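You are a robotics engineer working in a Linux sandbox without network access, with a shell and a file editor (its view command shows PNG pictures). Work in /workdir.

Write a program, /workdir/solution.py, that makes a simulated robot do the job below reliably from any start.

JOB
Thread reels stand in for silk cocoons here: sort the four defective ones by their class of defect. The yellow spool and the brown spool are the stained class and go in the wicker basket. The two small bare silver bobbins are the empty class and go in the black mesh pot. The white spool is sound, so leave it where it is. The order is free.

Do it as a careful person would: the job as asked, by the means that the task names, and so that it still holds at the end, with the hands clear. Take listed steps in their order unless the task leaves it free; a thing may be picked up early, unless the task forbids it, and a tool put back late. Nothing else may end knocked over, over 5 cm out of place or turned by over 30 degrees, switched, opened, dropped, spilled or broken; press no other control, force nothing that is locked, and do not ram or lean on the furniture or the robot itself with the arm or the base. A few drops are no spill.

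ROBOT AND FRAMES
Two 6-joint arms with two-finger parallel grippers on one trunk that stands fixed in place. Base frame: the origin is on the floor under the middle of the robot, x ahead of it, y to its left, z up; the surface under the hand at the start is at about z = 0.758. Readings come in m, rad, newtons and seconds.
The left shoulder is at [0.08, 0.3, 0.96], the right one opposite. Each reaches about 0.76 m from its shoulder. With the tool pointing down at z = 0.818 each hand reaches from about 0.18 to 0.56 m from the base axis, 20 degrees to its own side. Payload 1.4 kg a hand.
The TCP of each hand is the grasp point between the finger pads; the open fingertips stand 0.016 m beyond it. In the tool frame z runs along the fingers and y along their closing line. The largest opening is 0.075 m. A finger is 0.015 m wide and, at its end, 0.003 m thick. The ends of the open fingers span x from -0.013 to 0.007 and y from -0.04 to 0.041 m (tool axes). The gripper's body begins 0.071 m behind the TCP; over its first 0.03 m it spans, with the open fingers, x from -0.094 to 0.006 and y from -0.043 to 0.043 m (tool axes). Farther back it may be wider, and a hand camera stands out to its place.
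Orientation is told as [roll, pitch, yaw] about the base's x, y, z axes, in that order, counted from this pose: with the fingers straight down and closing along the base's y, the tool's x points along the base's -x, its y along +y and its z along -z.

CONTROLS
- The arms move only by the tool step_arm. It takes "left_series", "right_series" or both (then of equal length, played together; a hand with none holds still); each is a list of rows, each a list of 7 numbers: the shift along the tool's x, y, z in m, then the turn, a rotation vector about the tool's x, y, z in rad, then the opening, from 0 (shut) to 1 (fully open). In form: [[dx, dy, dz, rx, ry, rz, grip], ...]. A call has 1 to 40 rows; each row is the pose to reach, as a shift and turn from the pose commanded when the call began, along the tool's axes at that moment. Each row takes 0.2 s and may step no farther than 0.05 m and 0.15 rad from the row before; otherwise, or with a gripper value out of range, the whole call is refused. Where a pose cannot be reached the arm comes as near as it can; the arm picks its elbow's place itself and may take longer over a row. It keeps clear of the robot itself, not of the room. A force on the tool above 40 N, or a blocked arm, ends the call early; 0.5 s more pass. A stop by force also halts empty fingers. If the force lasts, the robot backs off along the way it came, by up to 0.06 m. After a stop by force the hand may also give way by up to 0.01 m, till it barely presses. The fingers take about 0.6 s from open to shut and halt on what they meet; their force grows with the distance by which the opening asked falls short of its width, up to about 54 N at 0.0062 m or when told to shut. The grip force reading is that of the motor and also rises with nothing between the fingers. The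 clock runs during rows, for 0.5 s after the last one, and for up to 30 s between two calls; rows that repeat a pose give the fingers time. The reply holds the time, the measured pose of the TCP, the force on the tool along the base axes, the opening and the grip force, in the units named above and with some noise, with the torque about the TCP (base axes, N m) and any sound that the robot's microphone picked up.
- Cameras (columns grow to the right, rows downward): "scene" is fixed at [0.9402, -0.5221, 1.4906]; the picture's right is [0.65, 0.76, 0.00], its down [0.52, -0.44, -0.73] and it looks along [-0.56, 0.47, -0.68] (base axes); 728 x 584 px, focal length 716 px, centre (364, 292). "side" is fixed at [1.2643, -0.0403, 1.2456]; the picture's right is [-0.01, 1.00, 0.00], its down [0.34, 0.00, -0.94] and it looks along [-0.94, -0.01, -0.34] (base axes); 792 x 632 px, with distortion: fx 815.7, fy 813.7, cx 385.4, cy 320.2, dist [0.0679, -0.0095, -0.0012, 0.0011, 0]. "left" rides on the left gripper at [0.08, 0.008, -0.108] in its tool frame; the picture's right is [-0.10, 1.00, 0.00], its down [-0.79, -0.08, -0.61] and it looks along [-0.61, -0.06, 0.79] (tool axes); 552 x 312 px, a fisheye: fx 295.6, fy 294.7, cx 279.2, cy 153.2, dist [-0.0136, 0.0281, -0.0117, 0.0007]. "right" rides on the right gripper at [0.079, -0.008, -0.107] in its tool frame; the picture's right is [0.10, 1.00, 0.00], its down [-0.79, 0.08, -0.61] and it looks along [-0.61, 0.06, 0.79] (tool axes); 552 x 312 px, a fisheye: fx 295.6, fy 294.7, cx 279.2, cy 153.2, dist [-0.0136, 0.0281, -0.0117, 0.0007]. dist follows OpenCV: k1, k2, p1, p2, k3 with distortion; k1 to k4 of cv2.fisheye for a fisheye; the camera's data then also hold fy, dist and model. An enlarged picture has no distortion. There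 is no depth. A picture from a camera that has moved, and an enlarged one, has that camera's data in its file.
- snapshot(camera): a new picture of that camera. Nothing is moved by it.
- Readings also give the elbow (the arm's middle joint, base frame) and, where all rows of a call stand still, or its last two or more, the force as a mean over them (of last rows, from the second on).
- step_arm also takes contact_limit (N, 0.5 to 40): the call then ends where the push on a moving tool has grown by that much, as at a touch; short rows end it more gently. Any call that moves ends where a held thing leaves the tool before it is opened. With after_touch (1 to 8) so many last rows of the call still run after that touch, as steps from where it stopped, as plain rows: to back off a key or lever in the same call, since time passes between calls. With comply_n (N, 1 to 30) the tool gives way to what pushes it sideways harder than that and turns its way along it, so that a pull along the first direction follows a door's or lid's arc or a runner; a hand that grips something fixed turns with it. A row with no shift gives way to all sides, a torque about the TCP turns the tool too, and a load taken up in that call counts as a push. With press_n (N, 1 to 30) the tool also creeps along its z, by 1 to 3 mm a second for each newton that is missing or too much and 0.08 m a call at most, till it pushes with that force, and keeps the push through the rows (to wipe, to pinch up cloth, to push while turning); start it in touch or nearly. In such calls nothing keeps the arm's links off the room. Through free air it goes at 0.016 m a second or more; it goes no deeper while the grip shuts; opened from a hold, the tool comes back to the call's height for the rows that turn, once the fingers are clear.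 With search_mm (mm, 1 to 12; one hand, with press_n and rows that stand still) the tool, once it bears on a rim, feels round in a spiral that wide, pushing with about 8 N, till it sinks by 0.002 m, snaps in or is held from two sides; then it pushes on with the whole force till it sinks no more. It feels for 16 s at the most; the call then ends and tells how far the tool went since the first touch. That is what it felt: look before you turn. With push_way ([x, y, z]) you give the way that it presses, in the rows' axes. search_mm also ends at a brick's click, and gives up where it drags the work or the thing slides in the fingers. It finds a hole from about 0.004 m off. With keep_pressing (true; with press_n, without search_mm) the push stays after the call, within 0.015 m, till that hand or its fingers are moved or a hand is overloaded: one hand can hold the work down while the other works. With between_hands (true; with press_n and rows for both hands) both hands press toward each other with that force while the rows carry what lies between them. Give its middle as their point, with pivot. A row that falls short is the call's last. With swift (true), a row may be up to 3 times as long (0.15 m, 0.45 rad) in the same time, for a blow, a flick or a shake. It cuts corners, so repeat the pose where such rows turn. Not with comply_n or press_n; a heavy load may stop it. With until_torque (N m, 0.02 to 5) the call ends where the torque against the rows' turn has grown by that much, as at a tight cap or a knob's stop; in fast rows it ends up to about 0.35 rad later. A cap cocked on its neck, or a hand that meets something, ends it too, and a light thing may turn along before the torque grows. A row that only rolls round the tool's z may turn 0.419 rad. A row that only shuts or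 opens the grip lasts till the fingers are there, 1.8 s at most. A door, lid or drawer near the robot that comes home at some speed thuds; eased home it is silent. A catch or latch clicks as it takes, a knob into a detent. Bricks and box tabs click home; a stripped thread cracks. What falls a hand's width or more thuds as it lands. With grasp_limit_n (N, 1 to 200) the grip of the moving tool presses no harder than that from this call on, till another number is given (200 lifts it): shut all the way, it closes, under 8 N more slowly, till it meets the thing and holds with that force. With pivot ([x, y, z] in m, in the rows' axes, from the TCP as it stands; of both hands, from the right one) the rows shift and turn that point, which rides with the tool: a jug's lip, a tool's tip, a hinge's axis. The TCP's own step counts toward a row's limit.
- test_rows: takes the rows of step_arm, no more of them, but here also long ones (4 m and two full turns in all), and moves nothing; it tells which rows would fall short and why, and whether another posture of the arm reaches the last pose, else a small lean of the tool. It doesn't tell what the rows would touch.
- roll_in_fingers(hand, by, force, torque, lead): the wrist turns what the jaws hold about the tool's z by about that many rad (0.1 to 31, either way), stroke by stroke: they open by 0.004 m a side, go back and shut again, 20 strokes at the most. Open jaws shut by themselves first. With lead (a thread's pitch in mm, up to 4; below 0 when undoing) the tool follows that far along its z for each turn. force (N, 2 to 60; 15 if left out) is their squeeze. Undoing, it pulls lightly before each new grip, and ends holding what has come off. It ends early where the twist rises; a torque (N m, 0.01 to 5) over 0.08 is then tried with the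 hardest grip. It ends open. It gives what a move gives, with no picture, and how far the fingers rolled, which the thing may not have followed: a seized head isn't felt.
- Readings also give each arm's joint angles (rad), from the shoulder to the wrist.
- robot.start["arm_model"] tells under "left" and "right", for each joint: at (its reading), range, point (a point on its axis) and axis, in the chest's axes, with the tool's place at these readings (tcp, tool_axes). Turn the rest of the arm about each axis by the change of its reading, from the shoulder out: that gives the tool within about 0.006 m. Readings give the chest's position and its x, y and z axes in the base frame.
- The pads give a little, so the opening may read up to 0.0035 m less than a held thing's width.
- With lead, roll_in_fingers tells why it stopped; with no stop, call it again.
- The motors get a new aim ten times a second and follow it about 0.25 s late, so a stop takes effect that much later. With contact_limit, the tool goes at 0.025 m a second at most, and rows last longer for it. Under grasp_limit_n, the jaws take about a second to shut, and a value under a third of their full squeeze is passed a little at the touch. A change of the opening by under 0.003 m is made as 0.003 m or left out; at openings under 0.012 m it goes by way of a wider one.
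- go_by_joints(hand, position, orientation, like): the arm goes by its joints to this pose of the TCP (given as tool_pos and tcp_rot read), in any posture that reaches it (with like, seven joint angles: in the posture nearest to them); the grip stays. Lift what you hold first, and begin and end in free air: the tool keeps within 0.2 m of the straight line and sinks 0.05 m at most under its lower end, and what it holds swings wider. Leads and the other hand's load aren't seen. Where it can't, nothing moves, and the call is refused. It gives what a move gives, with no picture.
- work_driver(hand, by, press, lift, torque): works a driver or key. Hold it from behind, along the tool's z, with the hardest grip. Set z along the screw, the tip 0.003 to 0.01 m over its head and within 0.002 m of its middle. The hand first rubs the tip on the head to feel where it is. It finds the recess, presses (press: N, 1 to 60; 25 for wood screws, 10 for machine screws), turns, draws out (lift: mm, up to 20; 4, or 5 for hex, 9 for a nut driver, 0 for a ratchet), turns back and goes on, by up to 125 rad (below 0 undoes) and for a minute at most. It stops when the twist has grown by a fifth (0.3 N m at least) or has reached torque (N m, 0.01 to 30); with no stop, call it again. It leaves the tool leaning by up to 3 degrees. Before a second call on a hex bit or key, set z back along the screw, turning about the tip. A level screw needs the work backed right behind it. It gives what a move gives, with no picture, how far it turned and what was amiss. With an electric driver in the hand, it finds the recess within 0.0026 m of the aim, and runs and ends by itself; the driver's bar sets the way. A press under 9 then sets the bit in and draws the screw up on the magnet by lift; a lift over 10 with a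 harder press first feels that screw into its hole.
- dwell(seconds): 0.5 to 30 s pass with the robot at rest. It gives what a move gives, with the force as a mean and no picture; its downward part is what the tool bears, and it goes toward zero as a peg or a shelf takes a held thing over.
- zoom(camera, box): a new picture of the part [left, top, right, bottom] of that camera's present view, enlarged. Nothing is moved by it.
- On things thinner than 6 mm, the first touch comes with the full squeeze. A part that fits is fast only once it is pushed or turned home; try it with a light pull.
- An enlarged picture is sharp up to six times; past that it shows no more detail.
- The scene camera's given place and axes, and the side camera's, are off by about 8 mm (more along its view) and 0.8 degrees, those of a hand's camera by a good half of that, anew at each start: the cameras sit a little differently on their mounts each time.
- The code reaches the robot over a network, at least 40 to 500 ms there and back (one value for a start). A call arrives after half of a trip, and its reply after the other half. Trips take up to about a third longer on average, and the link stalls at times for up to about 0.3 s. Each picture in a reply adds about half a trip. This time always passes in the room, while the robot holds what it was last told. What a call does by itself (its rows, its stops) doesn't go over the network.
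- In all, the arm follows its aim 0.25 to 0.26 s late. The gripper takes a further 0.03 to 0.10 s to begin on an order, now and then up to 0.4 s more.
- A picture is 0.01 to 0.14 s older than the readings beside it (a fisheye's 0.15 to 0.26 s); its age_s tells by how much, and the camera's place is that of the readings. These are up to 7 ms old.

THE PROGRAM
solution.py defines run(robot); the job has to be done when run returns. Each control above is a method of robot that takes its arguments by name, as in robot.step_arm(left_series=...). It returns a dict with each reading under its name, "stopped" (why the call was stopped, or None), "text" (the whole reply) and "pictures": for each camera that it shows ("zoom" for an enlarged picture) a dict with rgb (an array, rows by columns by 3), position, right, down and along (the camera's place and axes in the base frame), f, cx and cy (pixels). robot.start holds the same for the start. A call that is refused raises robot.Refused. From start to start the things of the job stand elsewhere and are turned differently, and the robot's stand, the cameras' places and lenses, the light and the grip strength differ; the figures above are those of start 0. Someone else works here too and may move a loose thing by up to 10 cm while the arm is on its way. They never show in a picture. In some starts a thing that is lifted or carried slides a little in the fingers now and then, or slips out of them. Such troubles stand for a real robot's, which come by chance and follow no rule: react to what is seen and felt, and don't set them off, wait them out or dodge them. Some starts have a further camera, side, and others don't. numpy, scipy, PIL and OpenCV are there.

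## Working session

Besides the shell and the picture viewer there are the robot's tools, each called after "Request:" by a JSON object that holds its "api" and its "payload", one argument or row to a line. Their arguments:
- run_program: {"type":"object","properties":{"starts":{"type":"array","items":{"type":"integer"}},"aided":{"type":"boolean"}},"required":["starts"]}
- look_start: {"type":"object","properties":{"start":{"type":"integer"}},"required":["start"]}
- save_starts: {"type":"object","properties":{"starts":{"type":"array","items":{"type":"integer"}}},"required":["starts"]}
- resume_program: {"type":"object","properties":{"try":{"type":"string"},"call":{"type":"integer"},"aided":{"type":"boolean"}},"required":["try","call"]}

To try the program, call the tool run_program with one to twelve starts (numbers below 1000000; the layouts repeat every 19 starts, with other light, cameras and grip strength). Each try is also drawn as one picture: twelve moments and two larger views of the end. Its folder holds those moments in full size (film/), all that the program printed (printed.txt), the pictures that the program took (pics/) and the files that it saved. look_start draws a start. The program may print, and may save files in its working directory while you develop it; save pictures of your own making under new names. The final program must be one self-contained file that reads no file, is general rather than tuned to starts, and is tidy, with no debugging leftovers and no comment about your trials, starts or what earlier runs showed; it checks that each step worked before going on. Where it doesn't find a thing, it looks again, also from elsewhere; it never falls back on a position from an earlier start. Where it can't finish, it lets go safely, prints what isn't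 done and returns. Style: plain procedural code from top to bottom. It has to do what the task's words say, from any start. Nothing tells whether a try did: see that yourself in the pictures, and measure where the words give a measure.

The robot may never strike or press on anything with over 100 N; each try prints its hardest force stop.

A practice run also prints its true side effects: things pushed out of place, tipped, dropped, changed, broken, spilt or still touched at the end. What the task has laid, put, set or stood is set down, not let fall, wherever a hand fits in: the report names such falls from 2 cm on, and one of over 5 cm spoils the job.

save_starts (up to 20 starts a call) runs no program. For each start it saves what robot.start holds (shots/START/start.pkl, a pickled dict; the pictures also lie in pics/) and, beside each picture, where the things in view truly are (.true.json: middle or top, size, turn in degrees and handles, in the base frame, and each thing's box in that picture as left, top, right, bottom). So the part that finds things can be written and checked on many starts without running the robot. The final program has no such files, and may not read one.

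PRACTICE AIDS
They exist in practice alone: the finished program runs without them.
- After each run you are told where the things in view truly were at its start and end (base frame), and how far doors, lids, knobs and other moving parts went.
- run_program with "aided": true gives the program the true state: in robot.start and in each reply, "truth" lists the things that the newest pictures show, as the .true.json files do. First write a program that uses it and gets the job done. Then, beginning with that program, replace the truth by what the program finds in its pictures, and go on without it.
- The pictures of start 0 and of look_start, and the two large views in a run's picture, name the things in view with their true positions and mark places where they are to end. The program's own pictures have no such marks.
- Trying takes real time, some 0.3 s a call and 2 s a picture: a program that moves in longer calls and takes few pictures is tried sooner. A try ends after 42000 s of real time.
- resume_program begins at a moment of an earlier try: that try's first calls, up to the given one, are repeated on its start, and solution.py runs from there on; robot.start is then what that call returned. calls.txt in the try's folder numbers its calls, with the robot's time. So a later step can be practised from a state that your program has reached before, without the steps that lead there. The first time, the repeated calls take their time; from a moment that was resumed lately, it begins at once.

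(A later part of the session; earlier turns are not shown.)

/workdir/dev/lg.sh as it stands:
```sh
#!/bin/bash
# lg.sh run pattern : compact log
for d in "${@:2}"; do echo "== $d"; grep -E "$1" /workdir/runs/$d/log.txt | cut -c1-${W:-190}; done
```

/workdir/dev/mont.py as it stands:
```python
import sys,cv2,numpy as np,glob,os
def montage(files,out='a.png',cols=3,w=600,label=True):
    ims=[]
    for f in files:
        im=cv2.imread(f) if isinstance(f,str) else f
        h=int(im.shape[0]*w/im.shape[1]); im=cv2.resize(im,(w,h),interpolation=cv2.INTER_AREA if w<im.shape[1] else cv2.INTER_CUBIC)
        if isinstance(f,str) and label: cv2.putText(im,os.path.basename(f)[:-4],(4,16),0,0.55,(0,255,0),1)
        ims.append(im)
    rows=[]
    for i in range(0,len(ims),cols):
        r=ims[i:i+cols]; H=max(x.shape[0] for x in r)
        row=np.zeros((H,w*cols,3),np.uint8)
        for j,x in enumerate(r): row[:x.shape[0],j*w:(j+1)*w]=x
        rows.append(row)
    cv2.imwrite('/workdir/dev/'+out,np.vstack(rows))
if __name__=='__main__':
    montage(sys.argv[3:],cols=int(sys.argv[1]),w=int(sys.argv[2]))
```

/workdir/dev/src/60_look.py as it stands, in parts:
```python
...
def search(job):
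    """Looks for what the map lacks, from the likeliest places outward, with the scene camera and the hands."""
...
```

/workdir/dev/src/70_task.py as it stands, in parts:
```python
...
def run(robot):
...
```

Request:
{"api": "run_program", "payload": {
  "starts": [1,2,3,4,5,6],
  "aided": true
}}

```text
start 1: the program ran to its end; ended at 311 s after 193 calls; force stops 0; side effects: none; picture: runs/009_start1/film.png
truly, at the start (base frame, m): empty bobbin middle [0.558, -0.104, 0.764], turned -35.0 degrees; pen pot middle [0.552, -0.02, 0.807], turned 93.0 degrees; empty bobbin middle [0.403, -0.078, 0.764], turned 104.0 degrees; brown thread spool middle [0.451, -0.084, 0.779], turned 126.0 degrees; finished-work basket middle [0.595, 0.245, 0.808], turned -49.0 degrees; yellow thread spool middle [0.414, -0.223, 0.779], turned 80.0 degrees; white thread spool middle [0.614, -0.11, 0.779], turned 5.0 degrees; middle table drawer middle [0.511, -0.2, 0.666], slid to 0.0 (shut 0.0, open 0.24); right table drawer middle [0.511, -0.48, 0.666], slid to 0.0 (shut 0.0, open 0.24); yellow marking chalk middle [0.567, -0.578, 0.761], turned -140.0 degrees; cut ankara piece middle [0.763, -0.257, 0.758], its own corners [[0.663, -0.182, 0.758], [0.664, -0.329, 0.758], [0.86, -0.329, 0.758], [0.859, -0.181, 0.759]], 100% lying open; mobile phone middle [0.735, -0.115, 0.762], turned -86.0 degrees; quilted lining piece middle [0.762, -0.426, 0.759], its own corners [[0.666, -0.346, 0.758], [0.658, -0.494, 0.758], [0.856, -0.505, 0.759], [0.863, -0.356, 0.759]], 100% lying open
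truly, at the end (base frame, m): empty bobbin middle [0.569, -0.006, 0.768], turned -176.0 degrees; pen pot middle [0.552, -0.02, 0.807], turned 93.0 degrees; empty bobbin middle [0.529, -0.024, 0.771], turned 172.0 degrees; brown thread spool middle [0.632, 0.195, 0.787], turned 134.0 degrees; finished-work basket middle [0.595, 0.245, 0.808], turned -49.0 degrees; yellow thread spool middle [0.538, 0.255, 0.787], turned -140.0 degrees; white thread spool middle [0.614, -0.11, 0.779], turned 5.0 degrees; yellow marking chalk middle [0.567, -0.578, 0.761], turned -140.0 degrees; right table drawer middle [0.511, -0.48, 0.666], slid to 0.0 (shut 0.0, open 0.24)
truly, parts that move: middle table drawer slides from 0 (shut) to 240 (open) mm: 0 at the start, 0 to 0 on the way, 0 at the end; right table drawer slides from 0 (shut) to 240 (open) mm: 0 at the start, 0 to 0 on the way, 0 at the end; stitch length lever turns from 30 (shut) to -28 (open) degrees: 22 at the start, 22 to 22 on the way, 22 at the end; winder spindle turns from 0 (shut) to 360 (open) degrees: 0 at the start, 0 to 0 on the way, 0 at the end; hand wheel turns from 0 (shut) to 360 (open) degrees: -0 at the start, -0 to -0 on the way, -0 at the end; bobbin winder lever turns from 0 (shut) to 50 (open) degrees: 0 at the start, 0 to 0 on the way, 0 at the end; hand crank turns from 0 (shut) to 360 (open) degrees: -0 at the start, -0 to -0 on the way, -0 at the end; needle bar slides from -3 (shut) to 29 (open) mm: 7.7 at the start, 7.7 to 7.7 on the way, 7.7 at the end
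Looking again: the yellow spool is not to be seen where it was
Done.

start 2: the program ran to its end; ended at 296 s after 176 calls; force stops 0; side effects: none; picture: runs/009_start2/film.png
truly, at the start (base frame, m): empty bobbin middle [0.549, -0.064, 0.764], turned 151.0 degrees; pen pot middle [0.613, 0.035, 0.807], turned -23.0 degrees; empty bobbin middle [0.581, -0.222, 0.764], turned -66.0 degrees; brown thread spool middle [0.507, 0.077, 0.779], turned -150.0 degrees; finished-work basket middle [0.585, 0.34, 0.809], turned 86.0 degrees; yellow thread spool middle [0.532, -0.269, 0.779], turned -79.0 degrees; white thread spool middle [0.483, -0.229, 0.779], turned -178.0 degrees; middle table drawer middle [0.511, -0.2, 0.666], slid to 0.0 (shut 0.0, open 0.24); right table drawer middle [0.511, -0.48, 0.666], slid to 0.0 (shut 0.0, open 0.24); yellow marking chalk middle [0.567, -0.578, 0.761], turned -140.0 degrees; cut ankara piece middle [0.763, -0.257, 0.758], its own corners [[0.663, -0.182, 0.758], [0.664, -0.329, 0.758], [0.86, -0.329, 0.758], [0.859, -0.181, 0.759]], 100% lying open; mobile phone middle [0.735, -0.115, 0.762], turned -86.0 degrees; quilted lining piece middle [0.762, -0.426, 0.759], its own corners [[0.666, -0.346, 0.758], [0.658, -0.494, 0.758], [0.856, -0.505, 0.759], [0.863, -0.356, 0.759]], 100% lying open
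truly, at the end (base frame, m): empty bobbin middle [0.608, 0.039, 0.768], turned 165.0 degrees; pen pot middle [0.613, 0.034, 0.807], turned -23.0 degrees; empty bobbin middle [0.635, 0.037, 0.771], turned 137.0 degrees; brown thread spool middle [0.555, 0.377, 0.788], turned -134.0 degrees; finished-work basket middle [0.585, 0.34, 0.809], turned 86.0 degrees; yellow thread spool middle [0.552, 0.302, 0.788], turned 9.0 degrees; white thread spool middle [0.483, -0.229, 0.779], turned -178.0 degrees; yellow marking chalk middle [0.567, -0.578, 0.761], turned -140.0 degrees; right table drawer middle [0.511, -0.48, 0.666], slid to 0.0 (shut 0.0, open 0.24)
truly, parts that move: middle table drawer slides from 0 (shut) to 240 (open) mm: 0 at the start, 0 to 0 on the way, 0 at the end; right table drawer slides from 0 (shut) to 240 (open) mm: 0 at the start, 0 to 0 on the way, 0 at the end; stitch length lever turns from 30 (shut) to -28 (open) degrees: 22 at the start, 22 to 22 on the way, 22 at the end; winder spindle turns from 0 (shut) to 360 (open) degrees: 0 at the start, 0 to 0 on the way, 0 at the end; hand wheel turns from 0 (shut) to 360 (open) degrees: -0 at the start, -0 to -0 on the way, -0 at the end; needle bar slides from -3 (shut) to 29 (open) mm: 7.7 at the start, 7.7 to 7.7 on the way, 7.7 at the end; foot pressure screw turns from -180 (shut) to 180 (open) degrees: 0 at the start, 0 to 0 on the way, 0 at the end; thread tension dial turns from -120 (shut) to 120 (open) degrees: 0 at the start, 0 to 0 on the way, 0 at the end
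Done.

start 3: the program ran to its end; ended at 339 s after 188 calls; force stops 0; side effects: none; picture: runs/009_start3/film.png
truly, at the start (base frame, m): empty bobbin middle [0.589, -0.075, 0.764], turned 126.0 degrees; pen pot middle [0.634, 0.04, 0.807], turned -19.0 degrees; empty bobbin middle [0.56, -0.123, 0.764], turned 157.0 degrees; brown thread spool middle [0.509, -0.073, 0.779], turned -170.0 degrees; finished-work basket middle [0.611, 0.256, 0.808], turned -171.0 degrees; yellow thread spool middle [0.524, -0.338, 0.779], turned 80.0 degrees; white thread spool middle [0.572, -0.283, 0.779], turned -54.0 degrees; middle table drawer middle [0.561, -0.2, 0.666], slid to 0.0 (shut 0.0, open 0.24); right table drawer middle [0.561, -0.48, 0.666], slid to 0.0 (shut 0.0, open 0.24); yellow marking chalk middle [0.617, -0.578, 0.761], turned -140.0 degrees; cut ankara piece middle [0.813, -0.257, 0.758], its own corners [[0.713, -0.182, 0.758], [0.714, -0.329, 0.758], [0.91, -0.329, 0.758], [0.909, -0.181, 0.759]], 100% lying open; mobile phone middle [0.785, -0.115, 0.762], turned -86.0 degrees
truly, at the end (base frame, m): empty bobbin middle [0.651, 0.06, 0.768], turned 133.0 degrees; pen pot middle [0.634, 0.04, 0.807], turned -19.0 degrees; empty bobbin middle [0.612, 0.034, 0.771], turned -139.0 degrees; brown thread spool middle [0.68, 0.257, 0.787], turned -118.0 degrees; finished-work basket middle [0.611, 0.256, 0.808], turned -171.0 degrees; yellow thread spool middle [0.545, 0.229, 0.787], turned 118.0 degrees; white thread spool middle [0.572, -0.283, 0.779], turned -54.0 degrees; yellow marking chalk middle [0.617, -0.578, 0.761], turned -140.0 degrees; right table drawer middle [0.561, -0.48, 0.666], slid to 0.0 (shut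 0.0, open 0.24)
truly, parts that move: middle table drawer slides from 0 (shut) to 240 (open) mm: 0 at the start, 0 to 0 on the way, 0 at the end; right table drawer slides from 0 (shut) to 240 (open) mm: 0 at the start, 0 to 0 on the way, 0 at the end; stitch length lever turns from 30 (shut) to -28 (open) degrees: 22 at the start, 22 to 22 on the way, 22 at the end; winder spindle turns from 0 (shut) to 360 (open) degrees: 0 at the start, 0 to 0 on the way, 0 at the end; needle bar slides from -3 (shut) to 29 (open) mm: 7.7 at the start, 7.7 to 7.7 on the way, 7.7 at the end; hand wheel turns from 0 (shut) to 360 (open) degrees: -0 at the start, -0 to -0 on the way, -0 at the end; foot pressure screw turns from -180 (shut) to 180 (open) degrees: 0 at the start, 0 to 0 on the way, 0 at the end; bobbin winder lever turns from 0 (shut) to 50 (open) degrees: 0 at the start, 0 to 0 on the way, 0 at the end
Looking again: the pot is not where it was
Done.

start 4: the program ran to its end; ended at 363 s after 223 calls; force stops 0; side effects: none; picture: runs/009_start4/film.png
truly, at the start (base frame, m): empty bobbin middle [0.517, -0.34, 0.764], turned 164.0 degrees; pen pot middle [0.677, -0.078, 0.807], turned -123.0 degrees; empty bobbin middle [0.539, -0.095, 0.764], turned 90.0 degrees; brown thread spool middle [0.517, -0.201, 0.779], turned 170.0 degrees; finished-work basket middle [0.584, 0.194, 0.808], turned 109.0 degrees; yellow thread spool middle [0.506, -0.42, 0.779], turned 129.0 degrees; white thread spool middle [0.677, -0.318, 0.779], turned 31.0 degrees; right table drawer middle [0.561, -0.58, 0.666], slid to 0.0 (shut 0.0, open 0.24)
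truly, at the end (base frame, m): empty bobbin middle [0.656, -0.069, 0.773], turned -177.0 degrees; pen pot middle [0.677, -0.078, 0.807], turned -123.0 degrees; empty bobbin middle [0.654, -0.087, 0.768], turned -93.0 degrees; brown thread spool middle [0.567, 0.18, 0.787], turned -85.0 degrees; finished-work basket middle [0.584, 0.194, 0.808], turned 109.0 degrees; yellow thread spool middle [0.549, 0.259, 0.787], turned 164.0 degrees; white thread spool middle [0.677, -0.318, 0.779], turned 31.0 degrees; right table drawer middle [0.561, -0.58, 0.666], slid to 0.0 (shut 0.0, open 0.24); yellow marking chalk middle [0.617, -0.678, 0.761], turned -140.0 degrees; left table drawer middle [0.561, 0.7, 0.666], slid to 0.0 (shut 0.0, open 0.24)
truly, parts that move: right table drawer slides from 0 (shut) to 240 (open) mm: 0 at the start, 0 to 0 on the way, 0 at the end; left table drawer slides from 0 (shut) to 240 (open) mm: 0 at the start, 0 to 0 on the way, 0 at the end; middle table drawer slides from 0 (shut) to 240 (open) mm: 0 at the start, 0 to 0 on the way, 0 at the end; stitch length lever turns from 30 (shut) to -28 (open) degrees: 22 at the start, 22 to 22 on the way, 22 at the end; winder spindle turns from 0 (shut) to 360 (open) degrees: 0 at the start, 0 to 0 on the way, 0 at the end; hand crank turns from 0 (shut) to 360 (open) degrees: -0 at the start, -0 to -0 on the way, -0 at the end; hand wheel turns from 0 (shut) to 360 (open) degrees: -0 at the start, -0 to -0 on the way, -0 at the end; bobbin winder lever turns from 0 (shut) to 50 (open) degrees: 0 at the start, 0 to 0 on the way, 0 at the end
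Looking again: the brown spool is not to be seen where it was
Looking again: the pot is not where it was
Done.

start 5: the program ran to its end; ended at 259 s after 178 calls; force stops 0; side effects: none; picture: runs/009_start5/film.png
truly, at the start (base frame, m): empty bobbin middle [0.481, -0.13, 0.764], turned -129.0 degrees; pen pot middle [0.6, 0.027, 0.807], turned -174.0 degrees; empty bobbin middle [0.513, -0.031, 0.764], turned 103.0 degrees; brown thread spool middle [0.5, 0.093, 0.779], turned -92.0 degrees; finished-work basket middle [0.571, 0.331, 0.808], turned -15.0 degrees; yellow thread spool middle [0.483, -0.222, 0.779], turned -11.0 degrees; white thread spool middle [0.566, -0.157, 0.779], turned -105.0 degrees; middle table drawer middle [0.561, -0.2, 0.666], slid to 0.0 (shut 0.0, open 0.24); right table drawer middle [0.561, -0.48, 0.666], slid to 0.0 (shut 0.0, open 0.24); yellow marking chalk middle [0.617, -0.578, 0.761], turned -140.0 degrees; cut ankara piece middle [0.813, -0.257, 0.758], its own corners [[0.713, -0.182, 0.758], [0.714, -0.329, 0.758], [0.91, -0.329, 0.758], [0.909, -0.181, 0.759]], 100% lying open; mobile phone middle [0.785, -0.115, 0.762], turned -86.0 degrees; quilted lining piece middle [0.812, -0.426, 0.759], its own corners [[0.716, -0.346, 0.758], [0.708, -0.494, 0.758], [0.906, -0.505, 0.759], [0.913, -0.356, 0.759]], 100% lying open
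truly, at the end (base frame, m): empty bobbin middle [0.589, 0.013, 0.768], turned 16.0 degrees; pen pot middle [0.6, 0.027, 0.807], turned -174.0 degrees; empty bobbin middle [0.608, 0.036, 0.768], turned -135.0 degrees; brown thread spool middle [0.629, 0.321, 0.787], turned -78.0 degrees; finished-work basket middle [0.571, 0.331, 0.808], turned -15.0 degrees; yellow thread spool middle [0.503, 0.352, 0.787], turned -9.0 degrees; white thread spool middle [0.566, -0.157, 0.779], turned -105.0 degrees; yellow marking chalk middle [0.617, -0.578, 0.761], turned -140.0 degrees; right table drawer middle [0.561, -0.48, 0.666], slid to 0.0 (shut 0.0, open 0.24)
truly, parts that move: middle table drawer slides from 0 (shut) to 240 (open) mm: 0 at the start, 0 to 0 on the way, 0 at the end; right table drawer slides from 0 (shut) to 240 (open) mm: 0 at the start, 0 to 0 on the way, 0 at the end; stitch length lever turns from 30 (shut) to -28 (open) degrees: 22 at the start, 22 to 22 on the way, 22 at the end; needle bar slides from -3 (shut) to 29 (open) mm: 7.7 at the start, 7.7 to 7.7 on the way, 7.7 at the end; foot pressure screw turns from -180 (shut) to 180 (open) degrees: 0 at the start, 0 to 0 on the way, 0 at the end; winder spindle turns from 0 (shut) to 360 (open) degrees: 0 at the start, 0 to 0 on the way, 0 at the end; presser foot slides from 0 (shut) to 10 (open) mm: 1 at the start, 1 to 1 on the way, 1 at the end; presser foot lever turns from 0 (shut) to 80 (open) degrees: -0 at the start, -0 to -0 on the way, -0 at the end
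Not done: [] ['bobbin']

start 6: the program ran to its end; ended at 349 s after 213 calls; force stops 0; side effects: none; picture: runs/009_start6/film.png
truly, at the start (base frame, m): empty bobbin middle [0.483, -0.413, 0.764], turned 21.0 degrees; pen pot middle [0.574, -0.137, 0.807], turned -167.0 degrees; empty bobbin middle [0.392, -0.266, 0.764], turned -75.0 degrees; brown thread spool middle [0.496, -0.182, 0.779], turned 12.0 degrees; finished-work basket middle [0.623, 0.122, 0.808], turned -106.0 degrees; yellow thread spool middle [0.466, -0.264, 0.779], turned -72.0 degrees; white thread spool middle [0.593, -0.256, 0.779], turned -29.0 degrees; right table drawer middle [0.511, -0.58, 0.666], slid to 0.0 (shut 0.0, open 0.24); yellow marking chalk middle [0.567, -0.678, 0.761], turned -140.0 degrees
truly, at the end (base frame, m): empty bobbin middle [0.598, -0.132, 0.768], turned 8.0 degrees; pen pot middle [0.574, -0.137, 0.807], turned -167.0 degrees; empty bobbin middle [0.554, -0.122, 0.771], turned -109.0 degrees; brown thread spool middle [0.588, 0.083, 0.787], turned 50.0 degrees; finished-work basket middle [0.623, 0.122, 0.808], turned -106.0 degrees; yellow thread spool middle [0.62, 0.171, 0.787], turned -24.0 degrees; white thread spool middle [0.593, -0.256, 0.779], turned -29.0 degrees; right table drawer middle [0.511, -0.58, 0.666], slid to 0.0 (shut 0.0, open 0.24); yellow marking chalk middle [0.567, -0.678, 0.761], turned -140.0 degrees; left table drawer middle [0.511, 0.7, 0.666], slid to 0.0 (shut 0.0, open 0.24)
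truly, parts that move: right table drawer slides from 0 (shut) to 240 (open) mm: 0 at the start, 0 to 0 on the way, 0 at the end; left table drawer slides from 0 (shut) to 240 (open) mm: 0 at the start, 0 to 0 on the way, 0 at the end; middle table drawer slides from 0 (shut) to 240 (open) mm: 0 at the start, 0 to 0 on the way, 0 at the end; stitch length lever turns from 30 (shut) to -28 (open) degrees: 22 at the start, 22 to 22 on the way, 22 at the end; winder spindle turns from 0 (shut) to 360 (open) degrees: 0 at the start, 0 to 0 on the way, 0 at the end; hand wheel turns from 0 (shut) to 360 (open) degrees: -0 at the start, -0 to -0 on the way, -0 at the end; bobbin winder lever turns from 0 (shut) to 50 (open) degrees: 0 at the start, 0 to 0 on the way, 0 at the end; needle bar slides from -3 (shut) to 29 (open) mm: 7.7 at the start, 7.7 to 7.7 on the way, 7.7 at the end
Looking again: the brown spool did not stay as it was set down
Looking again: the yellow spool did not stay as it was set down
Done.
```

```bash
cd /workdir/dev; cp -r src src_v1; for s in 1 4 6; do echo "== $s"; grep -v "^step\|\[call\|^basket" ../runs/009_start$s/log.txt | grep -B5 SETBACK | cut -c1-200; done; ./lg.sh "^pot|^gauge|^down|unsettled|^cpu|SOUND" 009_start{1,2,3,4,5,6} | paste -sd' ' | sed 's/== /\n/g'; W=260 ./lg.sh "^survey" 009_start5
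```

```text
== 1
  fits right [('yellow spool', (0.89)), None, ('yellow spool', (0.86)), ('yellow spool', (0.89))]
sight right yellow spool doubt 0.012 ('dev', ([ 0.4, -2.2,  0.5]), 'axis', ([0.001, 0.009, 1.   ]), '0.89')
align right shift [ 5.7 10.5 -5.3] lean [-2.4  1.3  0. ]
  fits right [None, None, None, None]
sight right yellow spool doubt 0.008 None
SETBACK the yellow spool is not to be seen where it was
== 4
  fits right [('brown spool', (0.9)), None, None, ('brown spool', (0.88))]
sight right brown spool doubt 0.012 ('dev', ([-0.5,  3.6,  0.9]), 'axis', ([0.   , 0.001, 1.   ]), '0.90')
align right shift [13.6  3.  -5.8] lean [-2.  1. -0.]
  fits right [None, None, None, None]
sight right brown spool doubt 0.008 None
SETBACK the brown spool is not to be seen where it was
--
sight right bobbin doubt 0.015 ('dev', ([-3.7, -0.5,  0.1]), 'axis', ([-0.046, -0.002,  0.999]), '0.98')
held [ 3.5  0.1 -1.4] tilt 18
end {'twist': (0.0), 'yaw': (0.3500909605786774), 'tilt': (0.9599310885968813), 'cost': (3.0479793265790645)}
   TRUTH empty bobbin [ 0.565 -0.117  0.896] 88.0
pot [-1. -5.  1.] 0.37 tilt 26
SETBACK the pot is not where it was
== 6
   TRUTH brown thread spool [0.585 0.084 0.788] 50.0
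   TRUTH brown thread spool [0.587 0.083 0.788] 50.0
down 2.5
  fits left [('yellow spool', (0.71)), None, None, ('yellow spool', (0.71))]
sight left brown spool doubt 0.015 None
SETBACK the brown spool did not stay as it was set down
--
   TRUTH yellow thread spool [0.614 0.172 0.792] -24.0
   TRUTH yellow thread spool [0.619 0.171 0.788] -24.0
down 0.8
  fits left [('yellow spool', (0.64)), None, None, ('yellow spool', (0.64))]
sight left yellow spool doubt 0.015 None
SETBACK the yellow spool did not stay as it was set down

009_start1 gauge [-0.0113 -0.0112 -0.0116] [0.0068 0.0071 0.0113] down -4.3 down 3.3 down -1.8 pot [-2.  1.  1.] 0.65 tilt 26 pot [ 2. -1. -1.] 0.59 tilt 30 pot [-4. -7.  4.] 0.65 tilt 26 pot [ 5. -2. -2.] 0.58 tilt 35 cpu 61 
009_start2 gauge [-0.0112 -0.011  -0.009 ] [0.0118 0.0006 0.011 ] down 1.6 down 1.5 down -0.5 pot [-3.  6.  6.] 0.60 tilt 26 pot [ 3. -1. -4.] 0.78 tilt 40 pot [17.  7. -2.] 0.40 tilt 26 pot [  3. -12.  -3.] 0.64 tilt 50 cpu 45 
009_start3 gauge [0.0147 0.016  0.0105] [-0.0049 -0.0141 -0.0147] down -3.7 down 2.6 down -2.3 pot [ 34.  27. -14.] 0.34 tilt 26 pot [14. 15. -5.] 0.36 tilt 26 pot [ -8. -10.   3.] 0.56 tilt 55 pot [ 0.  6. -4.] 0.63 tilt 26 pot [-3. -5.  3.] 0.78 tilt 45 cpu 51 
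009_start4 gauge [-0.0114 -0.0145 -0.0115] [ 0.0093 -0.0036  0.0115] down -0.3 down -1.5 down 2.4 down -2.3 pot [-1. -5.  1.] 0.37 tilt 26 pot [ 8.  2. -4.] 0.36 tilt 26 pot [-1.  6. -3.] 0.83 tilt 50 pot [-3. -6.  4.] 0.38 tilt 26 pot [ 4.  1. -3.] 0.76 tilt 55 cpu 65 
009_start5 gauge [-0.031  -0.0313 -0.0316] [0.008  0.0257 0.0313] down -1.2 down 1.4 down -4.4 pot [-4.  1. -2.] 0.67 tilt 26 pot [2. 1. 7.] 0.80 tilt 40 pot [-2.  9.  1.] 0.63 tilt 26 pot [1. 0. 1.] 0.86 tilt 40 cpu 46 
009_start6 gauge [-0.0216 -0.0224 -0.0187] [ 0.0114 -0.0137  0.0216] down -2.5 down 2.5 down 5.0 down 0.8 pot [ 0. -4. -1.] 0.58 tilt 25 pot [1. 0. 0.] 0.46 tilt 25 pot [ 3. -1. -2.] 0.57 tilt 25 pot [-1. -1.  0.] 0.47 tilt 25 cpu 62
== 009_start5
survey [ 0.5782  0.3549 -0.2788] [0.605 0.047 0.758] 0.64 [('br', [0.505, 0.115, 0.78], '', ''), ('ye', [0.487, -0.2, 0.78], '', ''), ('bo', [0.485, -0.108, 0.764], '', ''), ('bo', [0.518, -0.01, 0.764], '', ''), ('wh', [0.57, -0.136, 0.78], '', '')]
survey [0.578  0.3545 2.8664] [0.605 0.047 0.758] 0.66 [('br', [0.635, 0.342, 0.787], 'S', ''), ('ye', [0.487, -0.2, 0.78], '', ''), ('bo', [0.485, -0.108, 0.764], '', ''), ('bo', [0.518, -0.01, 0.764], '', ''), ('wh', [0.57, -0.136, 0.78], '', '')]
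survey [ 0.578   0.3549 -0.2746] [0.605 0.047 0.758] 0.66 [('br', [0.635, 0.342, 0.787], 'S', ''), ('ye', [0.518, 0.146, 0.78], '', ''), ('bo', [0.485, -0.108, 0.764], '', ''), ('bo', [0.518, -0.01, 0.764], '', ''), ('wh', [0.57, -0.136, 0.78], '', '')]
survey [0.5779 0.3545 2.864 ] [0.605 0.047 0.758] 0.65 [('br', [0.635, 0.342, 0.788], 'S', ''), ('ye', [0.508, 0.375, 0.788], 'S', ''), ('bo', [0.485, -0.108, 0.764], '', ''), ('bo', [0.518, -0.01, 0.764], '', ''), ('wh', [0.57, -0.136, 0.78], '', '')]
survey [ 0.5779  0.3545 -0.276 ] [0.606 0.047 0.758] 0.67 [('br', [0.635, 0.342, 0.788], 'S', ''), ('ye', [0.508, 0.375, 0.788], 'S', ''), ('bo', [0.518, -0.01, 0.764], '', ''), ('bo', [0.605, 0.047, 0.768], 'S', ''), ('wh', [0.57, -0.136, 0.78], '', '')]
survey [0.5779 0.3545 2.864 ] [0.606 0.047 0.758] 0.67 [('br', [0.635, 0.342, 0.788], 'S', ''), ('ye', [0.508, 0.375, 0.788], 'S', ''), ('bo', [0.613, 0.053, 0.764], 'S', ''), ('wh', [0.57, -0.136, 0.78], '', '')]
```

```bash
cd /workdir/dev; cat > fails.py <<'E'
# fails.py regex run... : montage of the last picture before each log line that matches
import sys,re,glob,os
from mont import montage
out=[]
for d in sys.argv[2:]:
    d='/workdir/runs/'+d
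    fs=[f for f in sorted(glob.glob(d+'/pics/*.png'),key=lambda f:int(os.path.basename(f).split('_')[0])) if not os.path.basename(f).startswith('000_')]
    n=0
    for l in open(d+'/log.txt'):
        m=re.search(r'\[call \d+ pic (\d+)',l)
        if m: n=int(m.group(1))
        elif re.search(sys.argv[1],l): out.append(fs[n-1]); print(os.path.basename(d),n,os.path.basename(fs[n-1]),l[:110].strip())
montage(out[:12],cols=4,w=420)
E
python3 fails.py "^sight (left|right).*None|^pot.* 0\.[0-3]" 009_start{1,3,4,6}; for s in 1 4; do grep -B14 -m1 SETBACK ../runs/009_start$s/log.txt | grep "TRUTH\|^step" | cut -c1-120; done
```

```text
009_start1 30 076_zoom.png sight right yellow spool doubt 0.008 None
009_start1 39 103_zoom.png sight right yellow spool doubt 0.015 None
009_start1 50 138_zoom.png sight left yellow spool doubt 0.015 None
009_start3 19 043_zoom.png sight left brown spool doubt 0.015 None
009_start3 51 152_right.png pot [ 34.  27. -14.] 0.34 tilt 26
009_start3 56 163_right.png pot [14. 15. -5.] 0.36 tilt 26
009_start4 15 028_zoom.png sight right brown spool doubt 0.008 None
009_start4 23 055_zoom.png sight right brown spool doubt 0.015 None
009_start4 43 124_zoom.png sight right yellow spool doubt 0.015 None
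009_start4 54 158_zoom.png sight left yellow spool doubt 0.015 None
009_start4 64 187_right.png pot [-1. -5.  1.] 0.37 tilt 26
009_start4 69 197_right.png pot [ 8.  2. -4.] 0.36 tilt 26
009_start4 81 237_right.png pot [-3. -6.  4.] 0.38 tilt 26
009_start4 83 240_zoom.png sight right bobbin doubt 0.015 None
009_start6 31 082_zoom.png sight left brown spool doubt 0.015 None
009_start6 32 091_zoom.png sight left brown spool doubt 0.015 None
009_start6 40 113_zoom.png sight right yellow spool doubt 0.015 None
009_start6 41 118_zoom.png sight right yellow spool doubt 0.015 None
009_start6 54 165_zoom.png sight left yellow spool doubt 0.015 None
step right 100.5 [ 0.4052 -0.2366  0.8282] F [-2.1, 0.8, -0.1] w 0.052  
step right 101.5 [ 0.4099 -0.236   0.8302] F [-3.6, -1.1, 0.3] w 0.052  
step right 103.6 [ 0.4114 -0.2343  0.7939] F [-0.6, 0.4, 2.6] w 0.052  
step right 30.0 [ 0.4988 -0.2038  0.8265] F [-4.3, -1.2, 0.4] w 0.0519  
step right 31.1 [ 0.5049 -0.2029  0.8299] F [-0.2, 1.2, 0.5] w 0.0519  
step right 33.2 [ 0.5068 -0.2021  0.7951] F [-0.3, 0.0, 1.9] w 0.0519  
step right 34.3 [ 0.5028 -0.2018  0.7905] F [-3.3, -1.2, 2.8] w 0.0519  
```

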